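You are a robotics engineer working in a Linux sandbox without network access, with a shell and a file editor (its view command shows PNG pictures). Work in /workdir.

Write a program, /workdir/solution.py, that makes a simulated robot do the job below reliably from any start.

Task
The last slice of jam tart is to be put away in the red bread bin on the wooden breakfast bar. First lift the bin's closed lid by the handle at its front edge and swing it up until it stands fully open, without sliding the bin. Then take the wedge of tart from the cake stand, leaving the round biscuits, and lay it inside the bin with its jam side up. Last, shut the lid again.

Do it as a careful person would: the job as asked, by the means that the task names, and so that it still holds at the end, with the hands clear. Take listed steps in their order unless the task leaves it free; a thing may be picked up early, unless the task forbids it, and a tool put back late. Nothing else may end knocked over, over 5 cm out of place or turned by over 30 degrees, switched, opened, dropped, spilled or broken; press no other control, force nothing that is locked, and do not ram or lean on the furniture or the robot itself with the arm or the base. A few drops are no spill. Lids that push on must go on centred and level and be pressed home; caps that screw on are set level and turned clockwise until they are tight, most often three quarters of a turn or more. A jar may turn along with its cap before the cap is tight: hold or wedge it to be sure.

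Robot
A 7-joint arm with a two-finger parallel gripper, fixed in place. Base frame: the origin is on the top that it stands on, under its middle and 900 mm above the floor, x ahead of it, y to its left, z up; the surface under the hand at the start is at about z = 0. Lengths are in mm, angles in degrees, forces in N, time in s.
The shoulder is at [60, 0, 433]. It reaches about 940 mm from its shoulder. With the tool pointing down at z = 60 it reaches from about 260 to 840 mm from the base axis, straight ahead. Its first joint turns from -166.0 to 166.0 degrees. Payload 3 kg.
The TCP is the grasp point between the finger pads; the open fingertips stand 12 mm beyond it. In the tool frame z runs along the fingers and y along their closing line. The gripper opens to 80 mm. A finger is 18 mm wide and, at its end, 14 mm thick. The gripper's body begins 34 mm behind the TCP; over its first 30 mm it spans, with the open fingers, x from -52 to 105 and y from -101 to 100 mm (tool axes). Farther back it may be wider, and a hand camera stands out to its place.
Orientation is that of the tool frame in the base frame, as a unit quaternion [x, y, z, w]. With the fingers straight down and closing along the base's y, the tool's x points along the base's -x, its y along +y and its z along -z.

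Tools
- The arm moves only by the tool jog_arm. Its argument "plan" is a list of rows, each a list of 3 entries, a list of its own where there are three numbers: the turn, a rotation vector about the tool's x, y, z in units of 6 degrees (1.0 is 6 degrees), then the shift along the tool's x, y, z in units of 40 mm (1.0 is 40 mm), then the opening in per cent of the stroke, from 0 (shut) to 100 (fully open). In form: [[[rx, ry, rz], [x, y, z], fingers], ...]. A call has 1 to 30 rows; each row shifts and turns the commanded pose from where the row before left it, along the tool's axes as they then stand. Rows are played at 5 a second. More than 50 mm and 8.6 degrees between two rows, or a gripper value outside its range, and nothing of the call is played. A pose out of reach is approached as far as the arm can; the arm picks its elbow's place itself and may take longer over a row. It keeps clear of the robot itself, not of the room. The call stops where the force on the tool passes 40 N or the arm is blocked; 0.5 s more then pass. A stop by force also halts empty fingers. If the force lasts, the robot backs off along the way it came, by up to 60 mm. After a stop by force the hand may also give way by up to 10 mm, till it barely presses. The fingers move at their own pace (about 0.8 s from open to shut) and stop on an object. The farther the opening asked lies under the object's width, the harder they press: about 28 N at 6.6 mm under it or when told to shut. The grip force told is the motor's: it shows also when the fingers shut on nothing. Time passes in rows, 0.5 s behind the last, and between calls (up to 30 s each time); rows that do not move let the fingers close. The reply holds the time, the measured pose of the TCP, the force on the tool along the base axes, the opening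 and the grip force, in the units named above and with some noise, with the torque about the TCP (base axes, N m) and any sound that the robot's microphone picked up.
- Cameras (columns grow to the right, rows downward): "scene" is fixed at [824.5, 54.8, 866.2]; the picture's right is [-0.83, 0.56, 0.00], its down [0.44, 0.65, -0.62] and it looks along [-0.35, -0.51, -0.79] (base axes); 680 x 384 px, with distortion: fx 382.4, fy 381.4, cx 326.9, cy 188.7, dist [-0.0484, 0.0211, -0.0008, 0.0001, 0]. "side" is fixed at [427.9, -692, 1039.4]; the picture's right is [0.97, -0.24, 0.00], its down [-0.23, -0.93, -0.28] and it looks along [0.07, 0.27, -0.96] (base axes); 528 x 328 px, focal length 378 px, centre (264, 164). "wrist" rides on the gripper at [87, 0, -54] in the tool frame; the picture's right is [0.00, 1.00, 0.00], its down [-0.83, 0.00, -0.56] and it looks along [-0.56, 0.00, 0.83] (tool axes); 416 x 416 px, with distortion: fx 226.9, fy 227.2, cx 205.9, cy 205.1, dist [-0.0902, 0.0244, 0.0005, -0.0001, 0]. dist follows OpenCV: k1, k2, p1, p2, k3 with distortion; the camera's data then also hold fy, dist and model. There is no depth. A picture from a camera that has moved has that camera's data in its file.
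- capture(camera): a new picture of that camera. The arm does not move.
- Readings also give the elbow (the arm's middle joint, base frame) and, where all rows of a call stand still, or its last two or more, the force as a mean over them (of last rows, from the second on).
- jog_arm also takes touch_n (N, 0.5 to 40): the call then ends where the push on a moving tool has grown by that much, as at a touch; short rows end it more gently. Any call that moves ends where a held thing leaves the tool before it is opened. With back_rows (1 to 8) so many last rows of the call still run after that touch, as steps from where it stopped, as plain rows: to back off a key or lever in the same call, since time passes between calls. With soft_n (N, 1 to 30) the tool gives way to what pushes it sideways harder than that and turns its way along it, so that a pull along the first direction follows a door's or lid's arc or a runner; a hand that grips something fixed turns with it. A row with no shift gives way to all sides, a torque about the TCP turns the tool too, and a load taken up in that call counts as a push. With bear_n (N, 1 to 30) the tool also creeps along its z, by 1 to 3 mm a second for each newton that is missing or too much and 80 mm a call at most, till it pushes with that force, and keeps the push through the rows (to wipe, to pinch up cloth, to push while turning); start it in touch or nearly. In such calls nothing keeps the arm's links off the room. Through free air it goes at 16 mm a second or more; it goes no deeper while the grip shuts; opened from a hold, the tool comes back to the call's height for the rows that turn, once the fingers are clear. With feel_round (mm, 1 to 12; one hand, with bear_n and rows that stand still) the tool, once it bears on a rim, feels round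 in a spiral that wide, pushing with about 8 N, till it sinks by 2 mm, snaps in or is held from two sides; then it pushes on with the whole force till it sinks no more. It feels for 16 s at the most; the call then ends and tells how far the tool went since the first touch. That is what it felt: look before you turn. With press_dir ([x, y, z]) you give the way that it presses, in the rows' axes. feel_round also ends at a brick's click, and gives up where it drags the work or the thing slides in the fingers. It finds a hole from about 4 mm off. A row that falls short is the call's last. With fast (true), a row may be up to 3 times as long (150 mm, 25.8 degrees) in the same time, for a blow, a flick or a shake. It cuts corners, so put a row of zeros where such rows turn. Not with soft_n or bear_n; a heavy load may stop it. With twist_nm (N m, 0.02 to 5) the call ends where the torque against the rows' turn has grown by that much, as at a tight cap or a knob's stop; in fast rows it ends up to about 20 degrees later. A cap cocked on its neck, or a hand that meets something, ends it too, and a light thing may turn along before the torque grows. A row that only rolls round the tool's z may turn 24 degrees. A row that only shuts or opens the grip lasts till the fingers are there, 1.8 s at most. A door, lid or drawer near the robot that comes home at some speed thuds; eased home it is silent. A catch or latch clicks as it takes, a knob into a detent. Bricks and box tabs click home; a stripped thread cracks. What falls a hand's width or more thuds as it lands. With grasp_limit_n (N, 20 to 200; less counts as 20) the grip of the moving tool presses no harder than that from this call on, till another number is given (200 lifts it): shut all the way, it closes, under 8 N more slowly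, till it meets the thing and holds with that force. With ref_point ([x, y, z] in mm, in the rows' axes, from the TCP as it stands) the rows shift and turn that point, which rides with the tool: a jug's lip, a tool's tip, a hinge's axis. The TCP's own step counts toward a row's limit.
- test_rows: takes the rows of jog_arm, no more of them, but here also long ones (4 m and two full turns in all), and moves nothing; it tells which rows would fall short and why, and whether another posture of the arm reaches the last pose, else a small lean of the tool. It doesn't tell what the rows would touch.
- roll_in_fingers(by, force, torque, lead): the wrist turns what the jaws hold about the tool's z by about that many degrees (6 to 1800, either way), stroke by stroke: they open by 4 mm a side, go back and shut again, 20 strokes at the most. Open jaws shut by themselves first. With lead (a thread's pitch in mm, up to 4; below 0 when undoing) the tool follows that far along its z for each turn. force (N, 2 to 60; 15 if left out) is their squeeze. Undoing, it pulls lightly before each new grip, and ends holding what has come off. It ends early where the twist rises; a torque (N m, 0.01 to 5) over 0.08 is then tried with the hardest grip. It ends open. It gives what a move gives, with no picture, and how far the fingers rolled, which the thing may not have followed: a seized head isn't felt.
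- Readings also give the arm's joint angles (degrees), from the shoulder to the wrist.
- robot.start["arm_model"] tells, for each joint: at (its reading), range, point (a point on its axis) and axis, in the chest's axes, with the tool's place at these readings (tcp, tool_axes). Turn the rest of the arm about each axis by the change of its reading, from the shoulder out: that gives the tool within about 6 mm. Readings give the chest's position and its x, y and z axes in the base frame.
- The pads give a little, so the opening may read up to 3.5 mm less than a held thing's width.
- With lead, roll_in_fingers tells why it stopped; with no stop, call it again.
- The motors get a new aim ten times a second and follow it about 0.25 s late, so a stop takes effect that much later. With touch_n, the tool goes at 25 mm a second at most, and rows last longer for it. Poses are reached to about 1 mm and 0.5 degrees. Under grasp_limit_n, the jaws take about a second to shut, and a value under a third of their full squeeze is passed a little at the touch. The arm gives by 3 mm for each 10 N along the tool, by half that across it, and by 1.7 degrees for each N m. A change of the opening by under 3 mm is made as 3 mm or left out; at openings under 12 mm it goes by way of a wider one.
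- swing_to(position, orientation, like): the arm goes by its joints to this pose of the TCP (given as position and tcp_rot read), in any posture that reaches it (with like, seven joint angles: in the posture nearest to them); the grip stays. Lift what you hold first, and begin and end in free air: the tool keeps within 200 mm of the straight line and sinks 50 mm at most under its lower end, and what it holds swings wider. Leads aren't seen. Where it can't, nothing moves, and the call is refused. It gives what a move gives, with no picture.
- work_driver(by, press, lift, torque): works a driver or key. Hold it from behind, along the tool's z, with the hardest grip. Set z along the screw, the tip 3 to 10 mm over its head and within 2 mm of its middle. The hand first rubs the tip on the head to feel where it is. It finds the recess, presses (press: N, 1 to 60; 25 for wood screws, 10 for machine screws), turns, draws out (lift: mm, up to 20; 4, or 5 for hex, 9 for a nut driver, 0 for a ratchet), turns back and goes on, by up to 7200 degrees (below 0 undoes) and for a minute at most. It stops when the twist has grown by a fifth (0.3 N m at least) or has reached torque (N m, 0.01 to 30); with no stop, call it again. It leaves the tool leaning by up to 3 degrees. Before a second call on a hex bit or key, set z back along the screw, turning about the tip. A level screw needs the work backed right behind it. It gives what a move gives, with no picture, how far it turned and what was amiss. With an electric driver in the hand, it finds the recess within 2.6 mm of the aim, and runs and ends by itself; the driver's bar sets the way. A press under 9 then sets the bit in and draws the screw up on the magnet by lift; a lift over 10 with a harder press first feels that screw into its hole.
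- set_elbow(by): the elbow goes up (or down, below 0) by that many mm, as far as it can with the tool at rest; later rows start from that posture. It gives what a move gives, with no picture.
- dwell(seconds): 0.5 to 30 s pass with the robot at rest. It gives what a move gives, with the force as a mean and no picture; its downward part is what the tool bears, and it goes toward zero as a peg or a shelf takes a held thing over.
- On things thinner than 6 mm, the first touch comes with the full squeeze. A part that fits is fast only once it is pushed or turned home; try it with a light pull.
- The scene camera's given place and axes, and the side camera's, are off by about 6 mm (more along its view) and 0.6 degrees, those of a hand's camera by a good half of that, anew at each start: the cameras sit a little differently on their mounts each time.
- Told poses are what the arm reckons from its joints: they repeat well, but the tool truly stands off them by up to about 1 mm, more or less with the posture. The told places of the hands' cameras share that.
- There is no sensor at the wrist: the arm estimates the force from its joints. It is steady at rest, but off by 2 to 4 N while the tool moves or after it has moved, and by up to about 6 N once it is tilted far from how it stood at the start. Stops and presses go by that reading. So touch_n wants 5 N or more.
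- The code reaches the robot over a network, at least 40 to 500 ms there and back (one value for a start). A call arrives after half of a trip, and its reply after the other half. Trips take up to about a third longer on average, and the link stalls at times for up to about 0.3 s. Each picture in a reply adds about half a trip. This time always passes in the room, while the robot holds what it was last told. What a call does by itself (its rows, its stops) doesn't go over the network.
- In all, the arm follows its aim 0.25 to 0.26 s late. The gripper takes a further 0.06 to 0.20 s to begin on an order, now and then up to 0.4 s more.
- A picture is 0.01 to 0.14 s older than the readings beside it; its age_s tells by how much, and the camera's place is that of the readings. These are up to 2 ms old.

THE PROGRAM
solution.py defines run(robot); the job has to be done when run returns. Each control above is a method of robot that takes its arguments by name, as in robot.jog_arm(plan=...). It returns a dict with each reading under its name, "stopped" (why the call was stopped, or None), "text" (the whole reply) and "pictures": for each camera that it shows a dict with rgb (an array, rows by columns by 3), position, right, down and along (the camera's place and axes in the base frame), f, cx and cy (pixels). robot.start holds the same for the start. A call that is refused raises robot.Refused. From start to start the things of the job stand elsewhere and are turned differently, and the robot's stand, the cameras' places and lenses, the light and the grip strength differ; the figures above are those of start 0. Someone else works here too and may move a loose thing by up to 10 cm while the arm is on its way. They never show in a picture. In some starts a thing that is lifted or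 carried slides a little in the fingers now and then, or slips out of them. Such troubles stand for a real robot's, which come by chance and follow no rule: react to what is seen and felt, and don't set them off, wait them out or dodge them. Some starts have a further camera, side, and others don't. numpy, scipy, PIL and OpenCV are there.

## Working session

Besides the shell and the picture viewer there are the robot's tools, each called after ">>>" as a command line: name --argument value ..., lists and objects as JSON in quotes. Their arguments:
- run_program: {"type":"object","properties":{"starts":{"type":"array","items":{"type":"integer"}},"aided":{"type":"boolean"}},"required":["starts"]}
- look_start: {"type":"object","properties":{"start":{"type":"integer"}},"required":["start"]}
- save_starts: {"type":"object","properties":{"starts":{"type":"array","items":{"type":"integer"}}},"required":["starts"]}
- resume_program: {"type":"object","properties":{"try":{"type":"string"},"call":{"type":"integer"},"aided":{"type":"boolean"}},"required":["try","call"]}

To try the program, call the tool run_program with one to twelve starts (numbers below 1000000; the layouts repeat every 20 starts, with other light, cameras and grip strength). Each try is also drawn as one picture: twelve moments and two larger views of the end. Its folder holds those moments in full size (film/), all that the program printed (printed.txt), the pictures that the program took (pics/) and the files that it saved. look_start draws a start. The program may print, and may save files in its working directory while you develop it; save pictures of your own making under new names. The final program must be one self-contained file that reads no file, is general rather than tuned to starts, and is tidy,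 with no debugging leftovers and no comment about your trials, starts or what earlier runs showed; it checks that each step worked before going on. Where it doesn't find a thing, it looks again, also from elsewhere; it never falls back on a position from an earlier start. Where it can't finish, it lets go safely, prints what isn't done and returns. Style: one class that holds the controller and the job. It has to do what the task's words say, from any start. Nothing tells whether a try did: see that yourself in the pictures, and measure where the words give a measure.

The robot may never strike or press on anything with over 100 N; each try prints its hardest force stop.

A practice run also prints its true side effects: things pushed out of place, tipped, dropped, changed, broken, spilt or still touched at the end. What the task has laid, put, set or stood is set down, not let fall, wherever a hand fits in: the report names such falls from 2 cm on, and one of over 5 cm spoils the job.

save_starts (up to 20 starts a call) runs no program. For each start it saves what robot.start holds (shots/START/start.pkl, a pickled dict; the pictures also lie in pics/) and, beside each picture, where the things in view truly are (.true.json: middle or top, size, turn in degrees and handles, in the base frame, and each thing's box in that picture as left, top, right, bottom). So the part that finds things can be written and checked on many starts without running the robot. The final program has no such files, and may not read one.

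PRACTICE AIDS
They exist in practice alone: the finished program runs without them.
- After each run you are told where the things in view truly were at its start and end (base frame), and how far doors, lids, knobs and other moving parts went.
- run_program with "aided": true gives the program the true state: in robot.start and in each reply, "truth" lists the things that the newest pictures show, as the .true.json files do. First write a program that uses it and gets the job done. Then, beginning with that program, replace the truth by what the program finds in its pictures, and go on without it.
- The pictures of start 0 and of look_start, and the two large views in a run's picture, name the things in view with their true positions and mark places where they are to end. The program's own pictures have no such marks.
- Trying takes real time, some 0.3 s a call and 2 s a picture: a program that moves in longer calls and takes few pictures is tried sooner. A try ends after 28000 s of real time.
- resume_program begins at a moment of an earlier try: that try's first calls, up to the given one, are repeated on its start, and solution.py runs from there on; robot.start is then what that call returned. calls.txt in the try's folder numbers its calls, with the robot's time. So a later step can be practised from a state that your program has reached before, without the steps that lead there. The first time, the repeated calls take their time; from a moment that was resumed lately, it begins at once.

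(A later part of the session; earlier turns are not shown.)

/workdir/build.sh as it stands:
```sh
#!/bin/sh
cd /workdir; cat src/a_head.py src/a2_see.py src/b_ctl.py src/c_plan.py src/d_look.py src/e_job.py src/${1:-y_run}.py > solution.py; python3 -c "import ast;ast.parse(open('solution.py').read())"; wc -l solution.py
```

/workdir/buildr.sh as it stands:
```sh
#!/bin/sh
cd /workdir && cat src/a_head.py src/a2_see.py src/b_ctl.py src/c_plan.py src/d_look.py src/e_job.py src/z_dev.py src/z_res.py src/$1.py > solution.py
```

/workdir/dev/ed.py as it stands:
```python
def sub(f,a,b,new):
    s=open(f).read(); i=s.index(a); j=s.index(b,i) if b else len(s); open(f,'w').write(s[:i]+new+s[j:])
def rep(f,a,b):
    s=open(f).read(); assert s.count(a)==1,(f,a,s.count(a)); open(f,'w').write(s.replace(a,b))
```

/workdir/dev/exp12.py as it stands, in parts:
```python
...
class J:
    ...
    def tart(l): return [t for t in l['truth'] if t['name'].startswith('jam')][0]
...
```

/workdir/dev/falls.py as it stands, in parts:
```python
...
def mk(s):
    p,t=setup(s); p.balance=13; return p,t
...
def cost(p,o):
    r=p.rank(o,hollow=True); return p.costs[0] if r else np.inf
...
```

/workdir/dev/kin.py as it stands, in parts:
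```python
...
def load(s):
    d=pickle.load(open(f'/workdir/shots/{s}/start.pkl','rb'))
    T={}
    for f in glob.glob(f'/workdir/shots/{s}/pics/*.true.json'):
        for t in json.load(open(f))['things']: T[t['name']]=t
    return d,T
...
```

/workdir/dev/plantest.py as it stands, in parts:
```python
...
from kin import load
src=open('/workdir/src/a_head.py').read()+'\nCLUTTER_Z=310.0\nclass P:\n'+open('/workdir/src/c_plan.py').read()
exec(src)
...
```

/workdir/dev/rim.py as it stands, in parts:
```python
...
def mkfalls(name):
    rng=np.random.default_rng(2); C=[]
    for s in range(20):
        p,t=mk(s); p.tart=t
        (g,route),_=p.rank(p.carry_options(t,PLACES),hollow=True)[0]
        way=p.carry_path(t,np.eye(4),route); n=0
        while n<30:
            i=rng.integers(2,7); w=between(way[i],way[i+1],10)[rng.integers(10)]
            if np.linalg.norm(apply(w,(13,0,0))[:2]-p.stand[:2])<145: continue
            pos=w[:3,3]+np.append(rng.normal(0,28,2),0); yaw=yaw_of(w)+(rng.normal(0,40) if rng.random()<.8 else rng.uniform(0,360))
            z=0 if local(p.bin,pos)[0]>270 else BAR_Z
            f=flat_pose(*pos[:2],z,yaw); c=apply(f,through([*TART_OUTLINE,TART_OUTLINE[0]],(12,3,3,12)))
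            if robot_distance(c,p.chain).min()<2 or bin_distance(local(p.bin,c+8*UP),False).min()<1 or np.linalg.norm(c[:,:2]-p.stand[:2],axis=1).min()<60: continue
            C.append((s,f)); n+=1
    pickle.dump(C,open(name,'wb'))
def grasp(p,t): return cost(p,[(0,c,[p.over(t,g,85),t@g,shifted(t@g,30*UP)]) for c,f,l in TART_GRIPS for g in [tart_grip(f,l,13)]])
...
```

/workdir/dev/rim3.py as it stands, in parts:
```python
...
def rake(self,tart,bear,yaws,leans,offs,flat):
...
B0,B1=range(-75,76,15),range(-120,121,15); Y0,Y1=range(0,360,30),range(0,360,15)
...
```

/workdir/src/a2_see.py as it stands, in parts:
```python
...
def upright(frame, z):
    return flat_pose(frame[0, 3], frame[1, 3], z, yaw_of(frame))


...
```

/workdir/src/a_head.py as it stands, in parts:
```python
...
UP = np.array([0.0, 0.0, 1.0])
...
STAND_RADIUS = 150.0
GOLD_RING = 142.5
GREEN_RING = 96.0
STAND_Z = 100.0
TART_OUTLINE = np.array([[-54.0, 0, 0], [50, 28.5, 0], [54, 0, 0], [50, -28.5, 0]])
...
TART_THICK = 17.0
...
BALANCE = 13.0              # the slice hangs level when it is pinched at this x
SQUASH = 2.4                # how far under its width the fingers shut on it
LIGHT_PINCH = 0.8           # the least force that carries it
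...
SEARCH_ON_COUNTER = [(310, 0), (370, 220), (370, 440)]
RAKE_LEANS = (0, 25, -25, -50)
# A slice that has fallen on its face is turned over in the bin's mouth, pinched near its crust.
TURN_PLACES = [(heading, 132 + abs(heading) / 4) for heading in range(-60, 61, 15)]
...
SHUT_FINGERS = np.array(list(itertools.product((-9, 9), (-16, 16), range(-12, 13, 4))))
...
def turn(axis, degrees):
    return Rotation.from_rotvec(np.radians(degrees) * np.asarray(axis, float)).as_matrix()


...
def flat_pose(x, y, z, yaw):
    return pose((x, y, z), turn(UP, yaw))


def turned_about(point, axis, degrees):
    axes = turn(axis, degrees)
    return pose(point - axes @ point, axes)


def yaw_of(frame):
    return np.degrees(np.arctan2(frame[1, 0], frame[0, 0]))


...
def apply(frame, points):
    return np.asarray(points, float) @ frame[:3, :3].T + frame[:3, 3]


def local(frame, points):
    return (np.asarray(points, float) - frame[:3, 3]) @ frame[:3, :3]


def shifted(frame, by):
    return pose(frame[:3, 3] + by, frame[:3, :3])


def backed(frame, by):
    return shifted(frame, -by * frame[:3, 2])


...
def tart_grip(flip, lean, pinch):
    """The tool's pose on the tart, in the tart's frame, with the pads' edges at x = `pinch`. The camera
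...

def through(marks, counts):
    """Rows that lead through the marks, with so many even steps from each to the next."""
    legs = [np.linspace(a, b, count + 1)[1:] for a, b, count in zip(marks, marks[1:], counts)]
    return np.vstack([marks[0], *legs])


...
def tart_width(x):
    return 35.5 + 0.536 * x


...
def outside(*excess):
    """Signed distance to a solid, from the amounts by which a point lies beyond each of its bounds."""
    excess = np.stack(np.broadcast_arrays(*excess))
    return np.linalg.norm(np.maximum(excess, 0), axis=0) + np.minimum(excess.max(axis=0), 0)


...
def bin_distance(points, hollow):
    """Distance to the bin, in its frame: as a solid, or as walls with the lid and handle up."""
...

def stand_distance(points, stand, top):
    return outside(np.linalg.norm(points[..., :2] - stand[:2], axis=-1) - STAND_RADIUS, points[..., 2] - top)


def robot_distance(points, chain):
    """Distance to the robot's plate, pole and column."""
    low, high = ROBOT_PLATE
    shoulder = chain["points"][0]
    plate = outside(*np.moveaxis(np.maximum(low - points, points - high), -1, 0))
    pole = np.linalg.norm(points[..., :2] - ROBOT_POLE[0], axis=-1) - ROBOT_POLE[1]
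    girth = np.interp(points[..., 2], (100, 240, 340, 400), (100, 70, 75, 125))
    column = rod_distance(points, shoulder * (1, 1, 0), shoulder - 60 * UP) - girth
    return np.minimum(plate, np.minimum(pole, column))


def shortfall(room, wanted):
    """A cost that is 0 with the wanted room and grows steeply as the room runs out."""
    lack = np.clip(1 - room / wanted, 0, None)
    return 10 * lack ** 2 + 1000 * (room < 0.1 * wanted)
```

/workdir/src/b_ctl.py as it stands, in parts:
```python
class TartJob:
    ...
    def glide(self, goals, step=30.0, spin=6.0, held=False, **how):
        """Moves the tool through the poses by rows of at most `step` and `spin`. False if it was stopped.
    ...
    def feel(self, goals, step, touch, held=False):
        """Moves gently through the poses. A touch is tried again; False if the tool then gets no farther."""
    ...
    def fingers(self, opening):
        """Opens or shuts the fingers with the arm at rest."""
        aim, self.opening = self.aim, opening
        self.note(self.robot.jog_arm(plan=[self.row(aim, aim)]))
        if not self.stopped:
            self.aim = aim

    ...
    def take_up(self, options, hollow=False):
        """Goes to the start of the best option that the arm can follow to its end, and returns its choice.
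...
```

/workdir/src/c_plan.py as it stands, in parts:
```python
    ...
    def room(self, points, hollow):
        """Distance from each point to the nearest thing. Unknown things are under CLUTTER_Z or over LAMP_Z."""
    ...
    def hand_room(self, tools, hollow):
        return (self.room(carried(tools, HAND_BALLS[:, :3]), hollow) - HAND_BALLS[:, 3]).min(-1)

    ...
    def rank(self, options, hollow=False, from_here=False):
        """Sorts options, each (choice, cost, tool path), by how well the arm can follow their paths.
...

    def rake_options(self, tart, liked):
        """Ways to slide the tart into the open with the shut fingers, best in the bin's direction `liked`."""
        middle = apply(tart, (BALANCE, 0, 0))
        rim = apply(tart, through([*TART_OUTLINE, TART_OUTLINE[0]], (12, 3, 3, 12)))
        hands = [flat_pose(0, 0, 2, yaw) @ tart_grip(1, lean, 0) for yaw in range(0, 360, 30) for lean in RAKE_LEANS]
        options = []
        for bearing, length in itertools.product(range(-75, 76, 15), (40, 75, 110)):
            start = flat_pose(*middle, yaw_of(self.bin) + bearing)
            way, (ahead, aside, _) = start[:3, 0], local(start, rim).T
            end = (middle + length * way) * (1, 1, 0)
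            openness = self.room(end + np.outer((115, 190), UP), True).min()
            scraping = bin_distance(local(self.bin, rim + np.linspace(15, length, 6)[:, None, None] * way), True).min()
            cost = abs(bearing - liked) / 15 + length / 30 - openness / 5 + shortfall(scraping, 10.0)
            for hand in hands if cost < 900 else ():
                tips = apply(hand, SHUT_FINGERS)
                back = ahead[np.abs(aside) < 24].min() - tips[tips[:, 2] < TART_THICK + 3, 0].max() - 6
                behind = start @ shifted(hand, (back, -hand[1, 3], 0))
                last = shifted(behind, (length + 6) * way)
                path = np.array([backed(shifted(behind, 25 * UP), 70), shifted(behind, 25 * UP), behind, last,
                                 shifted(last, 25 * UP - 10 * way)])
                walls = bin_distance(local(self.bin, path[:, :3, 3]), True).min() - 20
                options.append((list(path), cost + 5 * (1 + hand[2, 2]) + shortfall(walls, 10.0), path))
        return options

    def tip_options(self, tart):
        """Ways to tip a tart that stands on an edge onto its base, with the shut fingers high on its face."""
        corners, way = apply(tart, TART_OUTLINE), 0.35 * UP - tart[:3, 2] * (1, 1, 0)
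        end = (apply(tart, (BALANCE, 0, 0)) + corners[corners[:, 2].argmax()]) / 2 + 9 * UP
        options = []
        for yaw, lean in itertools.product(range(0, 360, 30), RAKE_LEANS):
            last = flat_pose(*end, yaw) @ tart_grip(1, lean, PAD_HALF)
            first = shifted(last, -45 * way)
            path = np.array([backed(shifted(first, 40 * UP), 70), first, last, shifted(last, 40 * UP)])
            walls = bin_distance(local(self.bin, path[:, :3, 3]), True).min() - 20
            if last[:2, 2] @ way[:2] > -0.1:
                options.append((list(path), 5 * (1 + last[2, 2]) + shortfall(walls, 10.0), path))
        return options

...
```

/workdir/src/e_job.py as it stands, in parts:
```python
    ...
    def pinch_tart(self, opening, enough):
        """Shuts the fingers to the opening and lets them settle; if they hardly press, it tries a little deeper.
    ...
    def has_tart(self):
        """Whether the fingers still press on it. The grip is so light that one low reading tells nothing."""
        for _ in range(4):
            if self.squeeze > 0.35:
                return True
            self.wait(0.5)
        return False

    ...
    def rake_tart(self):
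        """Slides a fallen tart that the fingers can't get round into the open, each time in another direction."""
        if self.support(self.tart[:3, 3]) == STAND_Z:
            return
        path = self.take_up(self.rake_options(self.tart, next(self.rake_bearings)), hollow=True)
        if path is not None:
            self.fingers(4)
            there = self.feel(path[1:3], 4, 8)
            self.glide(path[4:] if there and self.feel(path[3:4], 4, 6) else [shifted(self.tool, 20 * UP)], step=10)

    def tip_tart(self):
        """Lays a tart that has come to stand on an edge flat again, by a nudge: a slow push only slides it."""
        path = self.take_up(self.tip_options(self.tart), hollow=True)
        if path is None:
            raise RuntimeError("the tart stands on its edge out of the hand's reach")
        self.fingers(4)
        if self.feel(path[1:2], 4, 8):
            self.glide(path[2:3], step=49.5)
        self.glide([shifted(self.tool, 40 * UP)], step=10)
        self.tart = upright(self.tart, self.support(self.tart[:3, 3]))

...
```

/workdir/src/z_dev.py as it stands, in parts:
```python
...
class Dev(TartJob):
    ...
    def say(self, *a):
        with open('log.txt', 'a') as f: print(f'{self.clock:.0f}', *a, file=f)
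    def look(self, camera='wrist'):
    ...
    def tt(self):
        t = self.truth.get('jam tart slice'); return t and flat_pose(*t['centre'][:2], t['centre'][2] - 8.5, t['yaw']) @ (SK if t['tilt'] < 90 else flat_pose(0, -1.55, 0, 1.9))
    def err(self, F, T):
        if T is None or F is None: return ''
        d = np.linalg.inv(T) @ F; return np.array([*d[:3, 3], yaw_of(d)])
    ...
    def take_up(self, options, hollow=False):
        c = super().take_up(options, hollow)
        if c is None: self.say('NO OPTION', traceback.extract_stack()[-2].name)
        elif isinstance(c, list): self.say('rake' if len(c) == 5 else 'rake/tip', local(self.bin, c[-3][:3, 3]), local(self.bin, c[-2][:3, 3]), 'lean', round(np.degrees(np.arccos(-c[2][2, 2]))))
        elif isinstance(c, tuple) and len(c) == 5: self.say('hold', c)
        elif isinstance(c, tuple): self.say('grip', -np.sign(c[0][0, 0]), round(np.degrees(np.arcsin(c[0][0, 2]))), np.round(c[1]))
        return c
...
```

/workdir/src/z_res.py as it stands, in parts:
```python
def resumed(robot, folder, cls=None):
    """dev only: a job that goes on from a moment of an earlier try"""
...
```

```bash
cd /workdir && cat > dev/rim5.py <<'EOF'
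exec(open('/workdir/dev/rim3.py').read().split("def one(c):")[0])
def thin(points, stand, top):
    r=np.linalg.norm(points[..., :2] - stand[:2], axis=-1); z=points[...,2]
    return np.minimum(outside(r-145, z-107, 90-z), outside(r-115, z-top))
ENDS=[(f,l,x,d) for f,l in ((-1,50),(-1,35),(1,30),(1,0),(-1,0),(1,-30)) for x in (-36,-22) for d in (0,25)]+[(f,l,40,0) for f,l in ((1,-50),(1,-35),(-1,-30),(1,0),(-1,30))]
def pull(p,t,f,l,x,dev):
    o=[]
    for d in {dev,-dev}:
      g=t@turned_about((x,0,0),UP,d)@tart_grip(f,l,x)
      for b in range(-75,76,25):
        way=p.bin[:3,:3]@turn(UP,b)[:,0]
        if way@t[:3,0]*np.sign(x)<0.0: continue
        last=shifted(g,70*way); o.append((b,0,[backed(g,95),backed(g,35),g,last,backed(last,35)]))
    if not o: return np.inf
    c=cost(p,o)
    return c if c<999 else (-np.inf if p.hand_room(np.array([x[2] for x in o]),True).min(-1).max()>1.4 else np.inf)
def one(c):
    global stand_distance
    s,t=c; p,_=mk(s); p.tart=t; stand_distance=thin
    return [grasp(p,t),cost(p,rake(p,t,B1,Y0,RAKE_LEANS,[0],1)),cost(p,rake(p,t,B1,Y0,(0,30,-30,-42,-50),[12,-12],1))]+[pull(p,t,*e) for e in ENDS]
with mp.Pool() as pool: R=np.array(pool.map(one,bad,chunksize=1))
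ok=np.isfinite(R); N=['grasp','rake','rake off']+ENDS
for e,col,r in zip(N,ok.T,R.T): print(e,col.sum(),'arm fails',(r==-np.inf).sum())
left=~ok[:,:2].any(1); print(left.sum())
while True:
    k=(ok[left]).sum(0).argmax()
    if not ok[left,k].any(): break
    left&=~ok[:,k]; print('take',N[k],left.sum())
EOF
export OMP_NUM_THREADS=1 OPENBLAS_NUM_THREADS=1; time python3 dev/rim5.py
```

```text
grasp 3 arm fails 0
rake 28 arm fails 0
rake off 43 arm fails 0
(-1, 50, -36, 0) 2 arm fails 4
(-1, 50, -36, 25) 6 arm fails 7
(-1, 50, -22, 0) 2 arm fails 2
(-1, 50, -22, 25) 8 arm fails 10
(-1, 35, -36, 0) 11 arm fails 8
(-1, 35, -36, 25) 23 arm fails 13
(-1, 35, -22, 0) 14 arm fails 5
(-1, 35, -22, 25) 22 arm fails 8
(1, 30, -36, 0) 4 arm fails 2
(1, 30, -36, 25) 12 arm fails 3
(1, 30, -22, 0) 5 arm fails 2
(1, 30, -22, 25) 10 arm fails 6
(1, 0, -36, 0) 12 arm fails 0
(1, 0, -36, 25) 13 arm fails 0
(1, 0, -22, 0) 7 arm fails 0
(1, 0, -22, 25) 8 arm fails 0
(-1, 0, -36, 0) 0 arm fails 0
(-1, 0, -36, 25) 1 arm fails 0
(-1, 0, -22, 0) 0 arm fails 0
(-1, 0, -22, 25) 0 arm fails 0
(1, -30, -36, 0) 0 arm fails 0
(1, -30, -36, 25) 0 arm fails 0
(1, -30, -22, 0) 0 arm fails 0
(1, -30, -22, 25) 0 arm fails 0
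(1, -50, 40, 0) 1 arm fails 0
(1, -35, 40, 0) 1 arm fails 0
(-1, -30, 40, 0) 1 arm fails 0
(1, 0, 40, 0) 0 arm fails 0
(-1, 30, 40, 0) 0 arm fails 0
39
take rake off 25
take (-1, 35, -36, 25) 19
take (-1, 50, -36, 25) 17
take (1, 0, -36, 0) 15
take (1, 0, -36, 25) 13
take (-1, 50, -36, 0) 12
take (1, 30, -36, 25) 11
take (1, 30, -22, 0) 10
real	1m10.142s
user	2m14.156s
sys	0m2.173s
```

```bash
cd /workdir && python3 - <<'EOF'
import sys; sys.path.insert(0,'dev')
from ed import *
sub('src/a_head.py','def stand_distance','def robot_distance','''def stand_distance(points, stand, top):
    """Distance to the stand's thin plate, and to its middle from the foot up to the height `top`."""
    radius, z = np.linalg.norm(points[..., :2] - stand[:2], axis=-1), points[..., 2]
    return np.minimum(outside(radius - PLATE_RADIUS, np.abs(z - STAND_Z) - 8), outside(radius - BISCUIT_RING, z - top))


''')
rep('src/a_head.py','''GOLD_RING = 142.5
''','''PLATE_RADIUS = 146.0
GOLD_RING = 142.5
BISCUIT_RING = 118.0        # the biscuits lie within it
''')
rep('src/a_head.py','''RAKE_LEANS = (0, 25, -25, -50)
''','''# Where the fingers can't get round it, it is pushed with them shut, or pinched near its tip and pulled.
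RAKE_LEANS = (0, 25, -25, -40, -50)
PULL_PINCH = -35.0
PULL_GRIPS = [(1, 0), (1, 28), (-1, 35), (-1, 48)]        # (flip, lean)
''')
sub('src/c_plan.py','    def rake_options','    def tip_options','''    def rake_options(self, tart, liked):
        """Ways to push or to pull the tart into the open, best in the bin's direction `liked`."""
        middle = apply(tart, (BALANCE, 0, 0))
        rim = apply(tart, through([*TART_OUTLINE, TART_OUTLINE[0]], (12, 3, 3, 12)))
        pulls = [(True, 5 + abs(skew) / 8, tart @ flat_pose(PULL_PINCH, 0, 1, skew) @ tart_grip(flip, lean, 0))
                 for flip, lean in PULL_GRIPS for skew in (0, 12, -12, 24, -24)]
        options = []
        for bearing in range(-120, 121, 15):
            start = flat_pose(*middle, yaw_of(self.bin) + bearing)
            way = start[:3, 0]
            holds = [(False, cost, start @ hand) for cost, hand in push_holds(local(start, rim))]
            holds += pulls if way @ tart[:3, 0] < 0 else []
            for length in (40, 75, 110):
                openness = self.room((middle + length * way) * (1, 1, 0) + np.outer((105, 190), UP), True).min()
                swept = local(self.bin, rim + np.linspace(15, length, 6)[:, None, None] * way)
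                cost = abs(bearing - liked) / 15 + length / 30 - openness / 5
                cost += shortfall(bin_distance(swept, True).min(), 10.0)
                for pulled, toll, first in holds if cost < 900 else ():
                    path = [backed(first, 95), backed(first, 35), first, shifted(first, (length + 6) * way),
                            backed(shifted(first, (length - 4) * way), 35)]
                    options.append(((path, pulled), cost + toll + self.wall_cost(path), path))
        return options

    def wall_cost(self, path):
        """Cost of a path for the fingers' nearness to the bin's walls."""
        return shortfall(bin_distance(local(self.bin, np.array(path)[:, :3, 3]), True).min() - 20, 10.0)

''')
rep('src/c_plan.py','''            path = np.array([backed(shifted(first, 40 * UP), 70), first, last, shifted(last, 40 * UP)])
            walls = bin_distance(local(self.bin, path[:, :3, 3]), True).min() - 20
            if last[:2, 2] @ way[:2] > -0.1:
                options.append((list(path), 5 * (1 + last[2, 2]) + shortfall(walls, 10.0), path))
''','''            path = [backed(shifted(first, 40 * UP), 70), first, last, shifted(last, 40 * UP)]
            if last[:2, 2] @ way[:2] > -0.1:
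                options.append((path, 5 * (1 + last[2, 2]) + self.wall_cost(path), path))
''')
rep('src/a_head.py','''def through(marks''','''def push_holds(rim):
    """Places for the shut fingers, each (cost, tool pose), from which to push a slice with this rim along x."""
    for yaw, lean, aside in itertools.product(range(0, 360, 30), RAKE_LEANS, (0, 12, -12)):
        hand = flat_pose(0, 0, 2, yaw) @ tart_grip(1, lean, 0)
        tips = apply(hand, SHUT_FINGERS)
        back = rim[np.abs(rim[:, 1] - aside) < 24, 0].min() - tips[tips[:, 2] < TART_THICK + 3, 0].max() - 6
        yield 5 * (1 + hand[2, 2]) + abs(aside) / 3, shifted(hand, (back, aside - hand[1, 3], 0))


def through(marks''')
sub('src/e_job.py','        path = self.take_up(self.rake_options','    def tip_tart','''        choice = self.take_up(self.rake_options(self.tart, next(self.rake_bearings)), hollow=True)
        if choice is None:
            return
        path, pulled = choice
        opening = 44 if pulled else 4
        self.fingers(opening)
        going = self.feel(path[1:3], 4, 8)
        if going and pulled:
            self.fingers(tart_width(PULL_PINCH) + 6)
            going = self.pinch_tart(tart_width(PULL_PINCH) - SQUASH, LIGHT_PINCH)
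        going = going and self.feel(path[3:4], 3, 6)
        self.fingers(opening)
        self.glide(path[4:] if going else [backed(self.tool, 25)], step=10)

''')
EOF
sed -i 's/z=0 if local(p.bin,pos)\[0\]>270 else BAR_Z/z=0 if local(p.bin,pos)[0]>local(p.bin,p.stand)[0]+175 else BAR_Z/' dev/rim.py; rm dev/rim.pkl
cat > dev/rim6.py <<'EOF'
exec(open('/workdir/dev/rim.py').read().split("if __name__==")[0])
if not os.path.exists('/workdir/dev/rim.pkl'): mkfalls('/workdir/dev/rim.pkl')
C=pickle.load(open('/workdir/dev/rim.pkl','rb'))
def one(c):
    s,t=c; p,_=mk(s); log=[]; m=apply(t,(13,0,0)); side=np.sign(local(p.bin,p.stand)[1])
    for liked in (0,60,-60,0,None):
        p.tart=t
        if grasp(p,t)<999: return s,len(log),log
        if liked is None: break
        t0=time.process_time(); r=p.rank(p.rake_options(t,liked),True)
        if not r: break
        path,pulled=r[0][0]; d=path[3][:3,3]-path[2][:3,3]; n=np.linalg.norm(d); t=shifted(t,d*(n-6)/n); d=d@p.bin[:3,:3]
        if local(p.bin,t[:3,3])[0]>local(p.bin,p.stand)[0]+185: t=upright(t,0)
        log.append(f"{'pull' if pulled else 'push'} {np.degrees(np.arctan2(d[1]*side,d[0])):.0f} {n-6:.0f} c{p.costs[0]:.0f} {time.process_time()-t0:.0f}s")
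    return s,9,log+[str(local(p.bin,m)*(1,side,1)),round(np.linalg.norm((m-p.stand)[:2]))]
with mp.Pool() as pool: R=pool.map(one,C,chunksize=4)
print(np.bincount([r[1] for r in R]),'pulls',sum(any('pull' in str(x) for x in r[2]) for r in R))
for r in R:
    if r[1]>2: print(r)
EOF
export OMP_NUM_THREADS=1 OPENBLAS_NUM_THREADS=1; time python3 dev/rim6.py
```

```text
[422 120  21  15   2   0   0   0   0  20] pulls 59
(0, 3, ['push -0 40 c-11 3s', 'push 60 40 c-14 3s', 'push -75 40 c-17 3s'])
(0, 3, ['push -15 40 c-10 3s', 'push 45 40 c-13 3s', 'push -60 40 c-14 3s'])
(0, 3, ['push -75 75 c-4 3s', 'push 45 40 c-14 3s', 'push -60 40 c-14 3s'])
(0, 9, ['push 90 40 c13 3s', 'push -105 40 c25 3s', 'push 75 40 c18 3s', 'push -105 40 c21 2s', '[291. 333.  20.]', 134])
(0, 3, ['push -60 75 c-3 2s', 'push 60 40 c-15 3s', 'push -60 40 c-14 3s'])
(0, 3, ['push 45 40 c8 3s', 'push 30 75 c-3 3s', 'push -75 75 c-15 3s'])
(0, 3, ['push 15 40 c-12 3s', 'push 45 40 c-14 3s', 'push -75 40 c-17 3s'])
(1, 4, ['push 45 40 c13 3s', 'push 30 75 c1 3s', 'push -90 110 c-11 3s', 'push 0 40 c-18 3s'])
(1, 3, ['push -0 75 c-1 2s', 'push 45 40 c-13 3s', 'push -60 40 c-17 3s'])
(2, 9, ['push 90 40 c24 2s', 'push 90 40 c25 2s', '[193. 273.  20.]', 159])
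(2, 3, ['push 75 40 c2 2s', 'push 75 40 c1 3s', 'push -90 110 c-3 3s'])
(2, 9, ['push -105 40 c10 2s', 'push 90 40 c8 2s', 'push -105 40 c12 2s', 'push 90 40 c24 2s', '[222. 298.  20.]', 158])
(3, 9, ['push 120 40 c25 2s', '[189. 345.  20.]', 118])
(5, 9, ['[123. 417.  20.]', 108])
(5, 3, ['push -0 110 c0 2s', 'push 60 40 c-15 3s', 'push -75 40 c-17 3s'])
(6, 9, ['push -120 75 c16 2s', '[170. 335.  20.]', 126])
(6, 9, ['[157. 375.  20.]', 87])
(6, 3, ['push -90 110 c2 3s', 'push 75 40 c-8 3s', 'push -45 40 c-12 3s'])
(7, 9, ['push -105 40 c8 3s', 'push 90 75 c15 2s', 'push 90 40 c25 3s', '[189. 319.  20.]', 160])
(9, 9, ['push -105 40 c13 3s', '[157. 315.  20.]', 149])
(11, 9, ['push 120 40 c16 2s', 'push 90 40 c16 2s', '[208. 308.  20.]', 132])
(12, 9, ['push 90 40 c19 3s', 'pull 75 40 c19 3s', '[166. 368.  20.]', 121])
(13, 3, ['push -15 40 c-5 3s', 'push 60 40 c-12 3s', 'push -90 40 c-12 3s'])
(14, 3, ['pull 0 40 c5 2s', 'pull 30 40 c1 2s', 'push -60 75 c-12 3s'])
(14, 4, ['push -75 110 c1 2s', 'push 90 40 c-5 3s', 'push -60 40 c-8 3s', 'push 30 40 c-14 3s'])
(14, 9, ['push 120 40 c28 3s', '[134. 299.  20.]', 130])
(15, 9, ['push 105 40 c22 3s', '[182. 348.  20.]', 128])
(15, 3, ['push -45 40 c-4 3s', 'push 60 40 c-12 3s', 'push -75 40 c-12 3s'])
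(15, 9, ['[119. 320.  20.]', 113])
(16, 9, ['push 90 40 c11 3s', 'push 90 40 c11 3s', 'push 90 40 c19 3s', 'push 105 40 c22 3s', '[214. 295.  20.]', 146])
(16, 9, ['push -105 40 c9 2s', 'push 90 40 c5 2s', 'push -105 40 c7 2s', 'push 105 40 c14 2s', '[216. 274.  20.]', 162])
(18, 3, ['push -15 40 c-3 2s', 'push 45 110 c-10 3s', 'push -60 40 c-18 3s'])
(19, 9, ['push 90 40 c16 2s', 'push 90 40 c18 3s', '[217. 299.  20.]', 117])
(19, 9, ['push 60 110 c10 3s', 'push 60 75 c-8 3s', 'push 75 40 c-8 3s', 'push 60 40 c-6 3s', '[230. 295.  20.]', 130])
(19, 9, ['push 60 40 c16 2s', 'push 90 40 c11 3s', 'push 90 40 c27 3s', '[209. 283.  20.]', 119])
(19, 9, ['push 90 40 c14 2s', 'push 90 40 c16 3s', '[206. 269.  20.]', 127])
(19, 3, ['push -90 110 c8 3s', 'push 30 40 c-12 3s', 'push -60 40 c-14 3s'])
real	9m24.018s
user	14m28.861s
sys	1m28.266s
```

```bash
cd /workdir && python3 - <<'EOF'
import sys; sys.path.insert(0,'dev')
from ed import *
rep('src/c_plan.py','''                openness = self.room((middle + length * way) * (1, 1, 0) + np.outer((105, 190), UP), True).min()
''','''                end = (middle + length * way) * (1, 1, 0)
                openness = min(np.linalg.norm(end[:2] - self.stand[:2]) - PLATE_RADIUS,
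                               self.room(end + np.outer((125, 190), UP), True).min())
''')
rep('src/c_plan.py','cost = abs(bearing - liked) / 15 + length / 30 - openness / 5','cost = abs(bearing - liked) / 20 + length / 30 - openness / 3')
EOF
cat > dev/rimsel.py <<'EOF'
exec(open('/workdir/dev/rim.py').read().split("if __name__==")[0])
C=pickle.load(open('/workdir/dev/rim.pkl','rb'))
def one(c):
    p=P[c[0]]; p.tart=c[1]; return grasp(p,c[1])>999
P={s:mk(s)[0] for s in range(20)}
pickle.dump([c for c in C if one(c)],open('/workdir/dev/rim_hard.pkl','wb'))
EOF
export OMP_NUM_THREADS=1 OPENBLAS_NUM_THREADS=1; python3 dev/rimsel.py; sed -i "s#^C=pickle.load(open('/workdir/dev/rim.pkl'#C=pickle.load(open('/workdir/dev/rim_hard.pkl'#" dev/rim6.py; time python3 dev/rim6.py
```

```text
[  0 141  18   2   0   0   0   0   0  17] pulls 61
(0, 3, ['push 45 75 c8 3s', 'push -15 40 c-10 3s', 'push -75 110 c-35 3s'])
(2, 9, ['push 90 40 c29 2s', 'push -120 40 c29 3s', '[193. 273.  20.]', 159])
(2, 9, ['push -105 40 c4 2s', 'push 75 40 c7 2s', 'push -105 40 c1 2s', 'push 75 40 c10 2s', '[222. 298.  20.]', 158])
(3, 9, ['push 120 40 c43 2s', '[189. 345.  20.]', 118])
(5, 9, ['[123. 417.  20.]', 108])
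(6, 9, ['push -120 75 c10 2s', '[170. 335.  20.]', 126])
(6, 9, ['[157. 375.  20.]', 87])
(7, 9, ['push -105 40 c1 3s', 'push 90 75 c20 2s', 'push 90 40 c34 3s', '[189. 319.  20.]', 160])
(9, 9, ['push -105 40 c7 2s', '[157. 315.  20.]', 149])
(11, 9, ['push -120 75 c16 3s', 'push 120 40 c21 2s', '[208. 308.  20.]', 132])
(14, 3, ['pull -30 40 c0 2s', 'pull -15 40 c-11 2s', 'push -45 75 c-27 3s'])
(14, 9, ['push 120 40 c40 2s', '[134. 299.  20.]', 130])
(15, 9, ['push 105 40 c32 2s', '[182. 348.  20.]', 128])
(15, 9, ['[119. 320.  20.]', 113])
(16, 9, ['push -105 40 c2 2s', 'push 90 40 c3 1s', 'push -105 40 c2 2s', 'push 90 40 c13 1s', '[216. 274.  20.]', 162])
(19, 9, ['push 60 110 c15 2s', 'push 75 110 c-12 3s', 'push 90 40 c6 3s', '[217. 299.  20.]', 117])
(19, 9, ['push 60 110 c5 3s', 'push 60 110 c-20 2s', 'push 90 40 c-31 3s', 'push 75 40 c-23 3s', '[230. 295.  20.]', 130])
(19, 9, ['push 60 110 c21 2s', 'push 75 110 c-6 3s', 'push 90 40 c-6 3s', '[209. 283.  20.]', 119])
(19, 9, ['push -120 40 c23 3s', 'push 105 40 c25 2s', 'push 120 40 c49 2s', '[206. 269.  20.]', 127])
real	5m46.623s
user	9m54.648s
sys	1m12.324s
```

```bash
cd /workdir && python3 - <<'EOF'
import sys; sys.path.insert(0,'dev')
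from ed import *
rep('src/z_dev.py','''        elif isinstance(c, list):''','''        elif isinstance(c, tuple) and isinstance(c[0], list): self.say('PULL' if c[1] else 'PUSH', local(self.bin, c[0][2][:3, 3]), local(self.bin, c[0][3][:3, 3]), 'lean', round(np.degrees(np.arccos(-c[0][2][2, 2]))), 'room', self.hand_room(np.array(c[0]), True))
        elif isinstance(c, list):''')
EOF
./buildr.sh r11
```

```text
(no output)
```

>>> resume_program --try "076_start271" --call 92 --aided true

```text
start 271: the program ran to its end; ended at 475 s after 216 calls; force stops 0; side effects: none; picture: runs/078_start271/film.png
truly, at the start (base frame, mm): bread bin lid middle [347.0, -133.0, 136.0], turned to -0.0 degrees (shut 0.0, open 78.0); jam tart slice middle [291.0, -569.0, 109.0], turned -74.0 degrees; bread bin middle [414.0, -134.0, 113.0], turned -91.0 degrees
truly, at the end (base frame, mm): bread bin lid middle [538.0, -136.0, 160.0], turned to 78.0 degrees (shut 0.0, open 78.0); jam tart slice middle [352.0, -135.0, 39.0], turned 32.0 degrees; bread bin top [422.0, -134.0, 30.0], turned -91.0 degrees; bread bin middle [413.0, -134.0, 113.0], turned -91.0 degrees; dipped biscuit middle [339.0, -487.0, 106.0], turned -106.0 degrees; dipped biscuit middle [365.0, -505.0, 117.0], turned -104.0 degrees; chocolate chip biscuit middle [355.0, -545.0, 106.0], turned -106.0 degrees; cake stand middle [335.0, -548.0, 63.0], turned -86.0 degrees; cocoa biscuit middle [392.0, -594.0, 106.0], turned -106.0 degrees
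truly, parts that move: bread bin lid turns from 0 (shut) to 78 (open) degrees: -0 at the start, -0 to 78 on the way, 78 at the end; calculator key 7 slides from 0 (shut) to 3 (open) mm: -0 at the start, -0 to -0 on the way, -0 at the end; calculator key 8 slides from 0 (shut) to 3 (open) mm: -0 at the start, -0 to -0 on the way, -0 at the end; calculator key 4 slides from 0 (shut) to 3 (open) mm: -0 at the start, -0 to -0 on the way, -0 at the end; calculator key 5 slides from 0 (shut) to 3 (open) mm: -0 at the start, -0 to -0 on the way, -0 at the end; calculator key 9 slides from 0 (shut) to 3 (open) mm: -0 at the start, -0 to -0 on the way, -0 at the end; calculator divide key slides from 0 (shut) to 3 (open) mm: -0 at the start, -0 to -0 on the way, -0 at the end; calculator key 1 slides from 0 (shut) to 3 (open) mm: -0 at the start, -0 to -0 on the way, -0 at the end
Done: in
```

```bash
cd /workdir && cut -c1-200 runs/078_start271/log.txt
```

```text
133 #0 tart True sh 0.93 up d [42.9 19.3  0.  39.6] err [ 0.1 -0.4 -0.5 -0.5]
144 measured True [194.6 297.6  20. ] head -175 up [0. 0.] true tilt 0 err [-0.4 -0.4 -0.5 -0.4]
144 NO OPTION move_tart
153 PULL [243.2 296.2  37.5] [283.7 226.   37.5] lean 35 room [75.6 36.4  6.1 12.4 22.6]
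177 pinch True W 14.3 asked 12.4 hand [-54.5   1.   16.6] [14.1] 14.0/0.1 14.0/0.1 14.0/0.0 14.0/0.1 14.0/0.2 14.0/0.0 [17.7] 18.1/0.0 [12.1] 13.0/2.7 12.7/1.7 12.7/0.7 12.7/1.3 12.7/1.9 12.7/1.6
180    stop: stopped in row 15: the held thing left the tool; t F [ 0.3  0.2 -1. ]
195 swing True [ 9.4 -0.2 -9.4 -0.1 -0.4  0.2  0.4] None
195 #3 tart True sh 0.95 up d [-17.1  16.8   0.  -36.3] err [ 0.2  0.2 -0.5 -0.6]
202 measured True [213.9 282.3  20. ] head 149 up [0. 0.] true tilt 0 err [-0.5  0.  -0.5 -0.4]
202 NO OPTION move_tart
209 PULL [251.7 259.8  34.5] [292.2 189.6  34.5] lean 0 room [55.7 11.4  4.5 12.1 53.7]
224 pinch True W 14.3 asked 14.3 hand [-44.7   0.1  13.6] [14.1] 15.4/2.9 14.9/1.9 14.6/1.2 14.6/1.5 14.6/1.4 14.6/1.9
227    stop: stopped in row 9: the held thing left the tool; th F [ 0.8 -0.7 -1.4]
238 #6 tart True sh 0.97 up d [-13.2   7.4   0.   -7.8] err [ 0.2 -0.4 -0.5 -0.3]
243 measured True [221.9 268.9  20. ] head 141 up [0. 0.] true tilt 0 err [-0.3 -0.4 -0.5 -0.2]
243 NO OPTION move_tart
250 PULL [256.3 241.5  34.5] [296.8 171.3  34.5] lean 0 room [51.9 21.5  8.8 23.7 55.4]
265 pinch True W 14.3 asked 14.6 hand [-44.2  -0.2  14.7] [14.1] 15.4/3.8 14.9/1.7 14.9/2.0 14.9/1.4 14.9/2.2 14.9/1.9
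278 #9 tart True sh 0.97 up d [-15.    5.1   0.   -5.4] err [-0.2  0.2 -0.5 -0.6]
284 measured True [230.8 255.7  20. ] head 136 up [0. 0.] true tilt 0 err [-0.5 -0.1 -0.5 -0.5]
284 NO OPTION move_tart
292 PULL [262.6 225.2  34.5] [303.1 155.1  34.5] lean 0 room [52.4 22.1 10.  18.6 58.5]
308 pinch True W 14.3 asked 14.6 hand [-44.3   0.6  12.8] [14.1] 15.4/3.3 14.9/2.3 14.9/1.8 14.9/2.2 14.9/2.1 14.9/2.1
322 #12 tart True sh 0.98 up d [-14.7   4.1   0.   -3.1] err [-0.5  0.3 -0.5 -0.6]
330 measured True [239.2 242.5  20. ] head 133 up [0. 0.] true tilt 0 err [-0.9 -0.1 -0.5 -0.5]
330 NO OPTION move_tart
338 PULL [269.3 210.4  34.5] [309.1 187.4  34.5] lean 0 room [55.4 25.5 13.8 16.4 54.6]
353 pinch True W 14.3 asked 14.6 hand [-44.7   0.3  12.9] [14.1] 15.4/3.0 14.9/2.2 14.9/2.3 14.9/2.4 14.9/1.8 14.9/2.1
363 #15 tart True sh 0.95 up d [-41.6 -11.    0.    2.9] err [-0.5 -0.8 -0.5 -0.6]
372 measured True [276.  219.3  20. ] head 136 up [0. 0.] true tilt 0 err [-0.9 -0.8 -0.5 -0.7]
380 grip 1.0 12 [ 74. 105. 245.  56.   0.]
380 #18 tart True sh 0.99 up d [0.6 0.2 0.  0.2] err [-0.3 -0.6 -0.5 -0.5]
382 #19 tart True sh 0.98 up d [-0.4 -0.2  0.  -0.1] err [-0.7 -0.8 -0.5 -0.6]
383 #20 tart True sh 0.95 up d [-0.6  0.3  0.   0. ] err [-1.3 -0.5 -0.5 -0.5]
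386 #21 held 0 0.0 m 0.71 47.0/0.0 tilt 0 slid [-1.3 -0.5 -0.5 -0.5]
386 reach True
394 pinch True W 40.0 asked 39.9 hand [ 1.1  0.4 14.5] [40.1] 40.5/1.1 40.2/1.3 40.2/1.0 40.2/1.0 40.2/0.7 40.2/0.6
396 #22 held 0 0.0 m 0.61 40.2/0.8 tilt 0 slid [-0.8  1.   0.1 -0.5]
398 #23 held 0 0.0 m 0.47 40.2/0.6 tilt 0 slid [-1.7  0.4  0.3 -0.6]
400    stop: stopped in row 8: the held thing left the tool; th F [ 0.8 -0.7  1. ]
405 LOST at [ 218.9 -307.1   71.1]
409 LOST at [ 218.9 -307.1   71.1]
417 #24 tart True sh 0.96 up d [  4.8 -17.4   0.   -4.6] err [-0.   0.2 -0.5 -0.2]
426 measured True [240.8 191.9  20. ] head 150 up [0. 0.] true tilt 0 err [-0.4 -0.3 -0.5 -0.3]
434 grip -1.0 32 [ 60. 105. 245. 120.   0.]
434 #27 tart True sh 0.91 up d [0.6 0.5 0.  0.5] err [ 0.3  0.2 -0.5  0.1]
436 #28 tart True sh 0.92 up d [ 0.3  0.   0.  -0.1] err [ 0.5  0.2 -0.5 -0. ]
437 #29 tart True sh 0.87 up d [ 0.1  0.   0.  -0.1] err [ 0.7  0.2 -0.5 -0.1]
440 #30 held 0 0.0 m 0.71 47.0/0.0 tilt 0 slid [ 0.7  0.2 -0.5 -0.1]
440 reach True
448 pinch True W 39.9 asked 40.2 hand [-0.3  0.6 15.8] [40.1] 40.8/1.5 40.5/1.3 40.5/0.8 40.5/1.0 40.5/1.1 40.5/1.4
450 #31 held -8 8.9 m 0.66 40.5/1.0 tilt 4 slid [ 0.7 -0.3  0.6  0. ]
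453 #32 held -8 9.2 m 0.64 40.5/1.0 tilt 5 slid [ 0.3  0.2  0.7 -0.4]
457 #33 held -4 3.7 m 0.65 40.5/1.1 tilt 5 slid [-0.1 -0.   1.3 -0.3]
461 #34 held -4 4.3 m 0.81 40.5/1.1 tilt 6 slid [ 0.5 -0.3  0.9 -0.4]
474 #35 tart True sh 0.95 up d [-2.3 -0.6  0.  -0.5] err [-1.7  1.4 -0.5 -0.9]
```

```bash
cd /workdir && grep -n "capture" runs/078_start271/calls.txt | cut -d: -f2 | awk '$2>125 && $2<290' | tr '\n' '|'; awk '$2>249 && $2<275' runs/078_start271/calls.txt | tr '\n' '|'; cat > src/r12.py <<'EOF'
def run(robot):
    job = resumed(robot, '076_start271')
    def show(tag):
        job.look(); T = job.tt(); t = job.truth['jam tart slice']
        print(tag, 'hand in tart', local(T, job.tool[:3, 3]), 'tart', local(job.bin, T[:3, 3]), t['yaw'], t['tilt'], job.gap, job.squeeze, job.stopped)
    show('start'); way = job.bin[:3, :3] @ turn(UP, -60)[:, 0]
    for i in range(6):
        job.glide([shifted(job.tool, 9 * way)], step=3); show(i)
EOF
./buildr.sh r12
```

```text
98 133.2 s capture|101 138.3 s capture|105 143.9 s capture|135 194.8 s capture|137 198.4 s capture|140 202.1 s capture|158 237.9 s capture|160 240.3 s capture|162 242.8 s capture|179 278.3 s capture|181 280.7 s capture|184 284.2 s capture|163 250.0 s swing_to|164 250.1 s test_rows|165 251.4 s jog_arm|166 257.5 s jog_arm|167 258.6 s jog_arm|168 259.6 s jog_arm|169 260.7 s dwell|170 261.9 s dwell|171 263.1 s dwell|172 264.2 s dwell|173 265.4 s dwell|174 272.1 s jog_arm|175 273.1 s jog_arm|176 274.6 s jog_arm|
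```

>>> resume_program --try "078_start271" --call 173 --aided true

```text
start 271: the program ran to its end; ended at 276 s after 14 calls; force stops 0; side effects: tart slice was dropped, not set down; jam tart slice was let fall 4 cm into its place; picture: runs/079_start271/film.png
truly, at the start (base frame, mm): bread bin lid middle [347.0, -133.0, 136.0], turned to -0.0 degrees (shut 0.0, open 78.0); jam tart slice middle [291.0, -569.0, 109.0], turned -74.0 degrees; bread bin middle [414.0, -134.0, 113.0], turned -91.0 degrees
truly, at the end (base frame, mm): bread bin lid middle [538.0, -136.0, 160.0], turned to 78.0 degrees (shut 0.0, open 78.0); jam tart slice middle [224.0, -392.0, 29.0], turned -41.0 degrees; bread bin top [422.0, -134.0, 30.0], turned -91.0 degrees; bread bin middle [413.0, -134.0, 113.0], turned -91.0 degrees; dipped biscuit middle [339.0, -487.0, 106.0], turned -106.0 degrees; dipped biscuit middle [365.0, -505.0, 117.0], turned -104.0 degrees; cake stand middle [335.0, -548.0, 63.0], turned -86.0 degrees; calculator key 7 middle [-44.0, -520.0, 16.0], slid to -0.0 (shut 0.0, open 3.0); chocolate chip biscuit middle [355.0, -545.0, 106.0], turned -106.0 degrees; calculator key 8 middle [-39.0, -544.0, 16.0], slid to -0.0 (shut 0.0, open 3.0); calculator key 4 middle [-68.0, -525.0, 16.0], slid to -0.0 (shut 0.0, open 3.0); calculator key 9 middle [-34.0, -567.0, 16.0], slid to -0.0 (shut 0.0, open 3.0); calculator middle [-51.0, -558.0, 7.0], turned -78.0 degrees; calculator key 5 middle [-63.0, -549.0, 16.0], slid to -0.0 (shut 0.0, open 3.0); calculator divide key middle [-29.0, -591.0, 16.0], slid to -0.0 (shut 0.0, open 3.0); calculator key 1 middle [-92.0, -530.0, 16.0], slid to -0.0 (shut 0.0, open 3.0)
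truly, parts that move: bread bin lid turns from 0 (shut) to 78 (open) degrees: -0 at the start, -0 to 78 on the way, 78 at the end; calculator key 7 slides from 0 (shut) to 3 (open) mm: -0 at the start, -0 to -0 on the way, -0 at the end; calculator key 8 slides from 0 (shut) to 3 (open) mm: -0 at the start, -0 to -0 on the way, -0 at the end; calculator key 9 slides from 0 (shut) to 3 (open) mm: -0 at the start, -0 to -0 on the way, -0 at the end; calculator divide key slides from 0 (shut) to 3 (open) mm: -0 at the start, -0 to -0 on the way, -0 at the end; calculator key 4 slides from 0 (shut) to 3 (open) mm: -0 at the start, -0 to -0 on the way, -0 at the end; calculator key 5 slides from 0 (shut) to 3 (open) mm: -0 at the start, -0 to -0 on the way, -0 at the end; calculator key 1 slides from 0 (shut) to 3 (open) mm: -0 at the start, -0 to -0 on the way, -0 at the end
start hand in tart [-44.2  -0.2  14.5] tart [221.4 268.8  20.5] -37.0 0 14.9 1.8 None
0 hand in tart [-45.2  -0.6  14.7] tart [226.4 262.9  20.5] -39.0 0 14.6 1.2 None
1 hand in tart [-49.5  -0.7  14.5] tart [228.4 258.9  20.5] -41.0 0 14.0 0.1 None
2 hand in tart [-58.6   1.9  14.4] tart [228.4 258.9  20.5] -41.0 0 14.0 0.0 None
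3 hand in tart [-67.2   5.   14.6] tart [228.4 258.9  20.5] -41.0 0 14.0 0.1 None
4 hand in tart [-75.7   7.9  14.6] tart [228.4 258.9  20.5] -41.0 0 14.0 0.1 None
5 hand in tart [-83.8  10.4  14.7] tart [228.4 258.9  20.5] -41.0 0 14.0 0.0 None
```

```bash
cd /workdir && cat > src/r12.py <<'EOF'
def run(robot):
    job = resumed(robot, '076_start271')
    for opening, off, rise in ((12, -20, 0), (12, 0, 4), (14, 0, 4), (14, 0, 0), (12, 25, 4), (12, 45, 4), (14, -20, 4), (12, -20, 4)):
        job.fingers(30); job.look(); T = upright(job.tt(), 20)
        g = T @ flat_pose(PULL_PINCH, 0, 1, 0) @ tart_grip(1, 0, 0)
        job.glide([g], step=4); job.fingers(22.7); job.pinch_tart(opening, 0.8); f = job.squeeze
        way = -T[:3, :3] @ turn(UP, off)[:, 0]
        job.feel([shifted(g, 33 * way + rise * UP)], 3, 6); job.look(); T2 = job.tt()
        print(opening, off, rise, 'F', f, job.squeeze, 'hand', local(T2, job.tool[:3, 3]), 'moved', job.err(T2, T))
        if job.has_tart(): job.feel([g], 3, 6)
EOF
./buildr.sh r12
```

```text
(no output)
```

>>> resume_program --try "078_start271" --call 173 --aided true

```text
start 271: the program ran to its end; ended at 562 s after 246 calls; force stops 0; side effects: tart slice broken; picture: runs/080_start271/film.png
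truly, at the start (base frame, mm): bread bin lid middle [347.0, -133.0, 136.0], turned to -0.0 degrees (shut 0.0, open 78.0); jam tart slice middle [291.0, -569.0, 109.0], turned -74.0 degrees; bread bin middle [414.0, -134.0, 113.0], turned -91.0 degrees
truly, at the end (base frame, mm): bread bin lid middle [538.0, -136.0, 160.0], turned to 78.0 degrees (shut 0.0, open 78.0); jam tart slice middle [217.0, -394.0, 29.0], turned -28.0 degrees; bread bin top [422.0, -134.0, 30.0], turned -91.0 degrees; bread bin middle [413.0, -134.0, 113.0], turned -91.0 degrees; dipped biscuit middle [339.0, -487.0, 106.0], turned -106.0 degrees; calculator key 7 middle [-44.0, -520.0, 16.0], slid to -0.0 (shut 0.0, open 3.0); cake stand middle [335.0, -548.0, 63.0], turned -86.0 degrees; dipped biscuit middle [365.0, -505.0, 117.0], turned -104.0 degrees; calculator key 8 middle [-39.0, -544.0, 16.0], slid to -0.0 (shut 0.0, open 3.0); chocolate chip biscuit middle [355.0, -545.0, 106.0], turned -106.0 degrees; calculator key 4 middle [-68.0, -525.0, 16.0], slid to -0.0 (shut 0.0, open 3.0); calculator key 9 middle [-34.0, -567.0, 16.0], slid to -0.0 (shut 0.0, open 3.0); calculator middle [-51.0, -558.0, 7.0], turned -78.0 degrees; calculator key 5 middle [-63.0, -549.0, 16.0], slid to -0.0 (shut 0.0, open 3.0); calculator divide key middle [-29.0, -591.0, 16.0], slid to -0.0 (shut 0.0, open 3.0); calculator key 1 middle [-92.0, -530.0, 16.0], slid to -0.0 (shut 0.0, open 3.0)
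truly, parts that move: bread bin lid turns from 0 (shut) to 78 (open) degrees: -0 at the start, -0 to 78 on the way, 78 at the end; calculator key 7 slides from 0 (shut) to 3 (open) mm: -0 at the start, -0 to -0 on the way, -0 at the end; calculator key 8 slides from 0 (shut) to 3 (open) mm: -0 at the start, -0 to -0 on the way, -0 at the end; calculator key 9 slides from 0 (shut) to 3 (open) mm: -0 at the start, -0 to -0 on the way, -0 at the end; calculator key 4 slides from 0 (shut) to 3 (open) mm: -0 at the start, -0 to -0 on the way, -0 at the end; calculator key 5 slides from 0 (shut) to 3 (open) mm: -0 at the start, -0 to -0 on the way, -0 at the end; calculator divide key slides from 0 (shut) to 3 (open) mm: -0 at the start, -0 to -0 on the way, -0 at the end; calculator key 1 slides from 0 (shut) to 3 (open) mm: -0 at the start, -0 to -0 on the way, -0 at the end
12 -20 0 F 6.0 0.0 hand [-59.9   3.5  14.4] moved [-15.    5.9   0.5  -2. ]
12 0 4 F 0.1 0.0 hand [-75.9   1.5  17.6] moved [-0.  -0.   0.5  1. ]
14 0 4 F 0.1 0.1 hand [-76.5   0.2  18.4] moved [ 0.  -0.   0.5 -0. ]
14 0 0 F 0.0 0.1 hand [-77.   -0.3  14. ] moved [ 0.  -0.   0.5 -0. ]
12 25 4 F 0.0 0.0 hand [-73.6  -9.6  18.6] moved [-0.2 -1.4  0.5  2. ]
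12 45 4 F 0.0 0.2 hand [-67.4  -7.1  18.2] moved [-1.1 -7.   0.5  8. ]
14 -20 4 F 0.0 0.1 hand [-75.   10.8  18.4] moved [ 0.   0.   0.5 -0. ]
12 -20 4 F 0.0 0.0 hand [-74.9  11.1  18. ] moved [ 0.   0.   0.5 -0. ]
```

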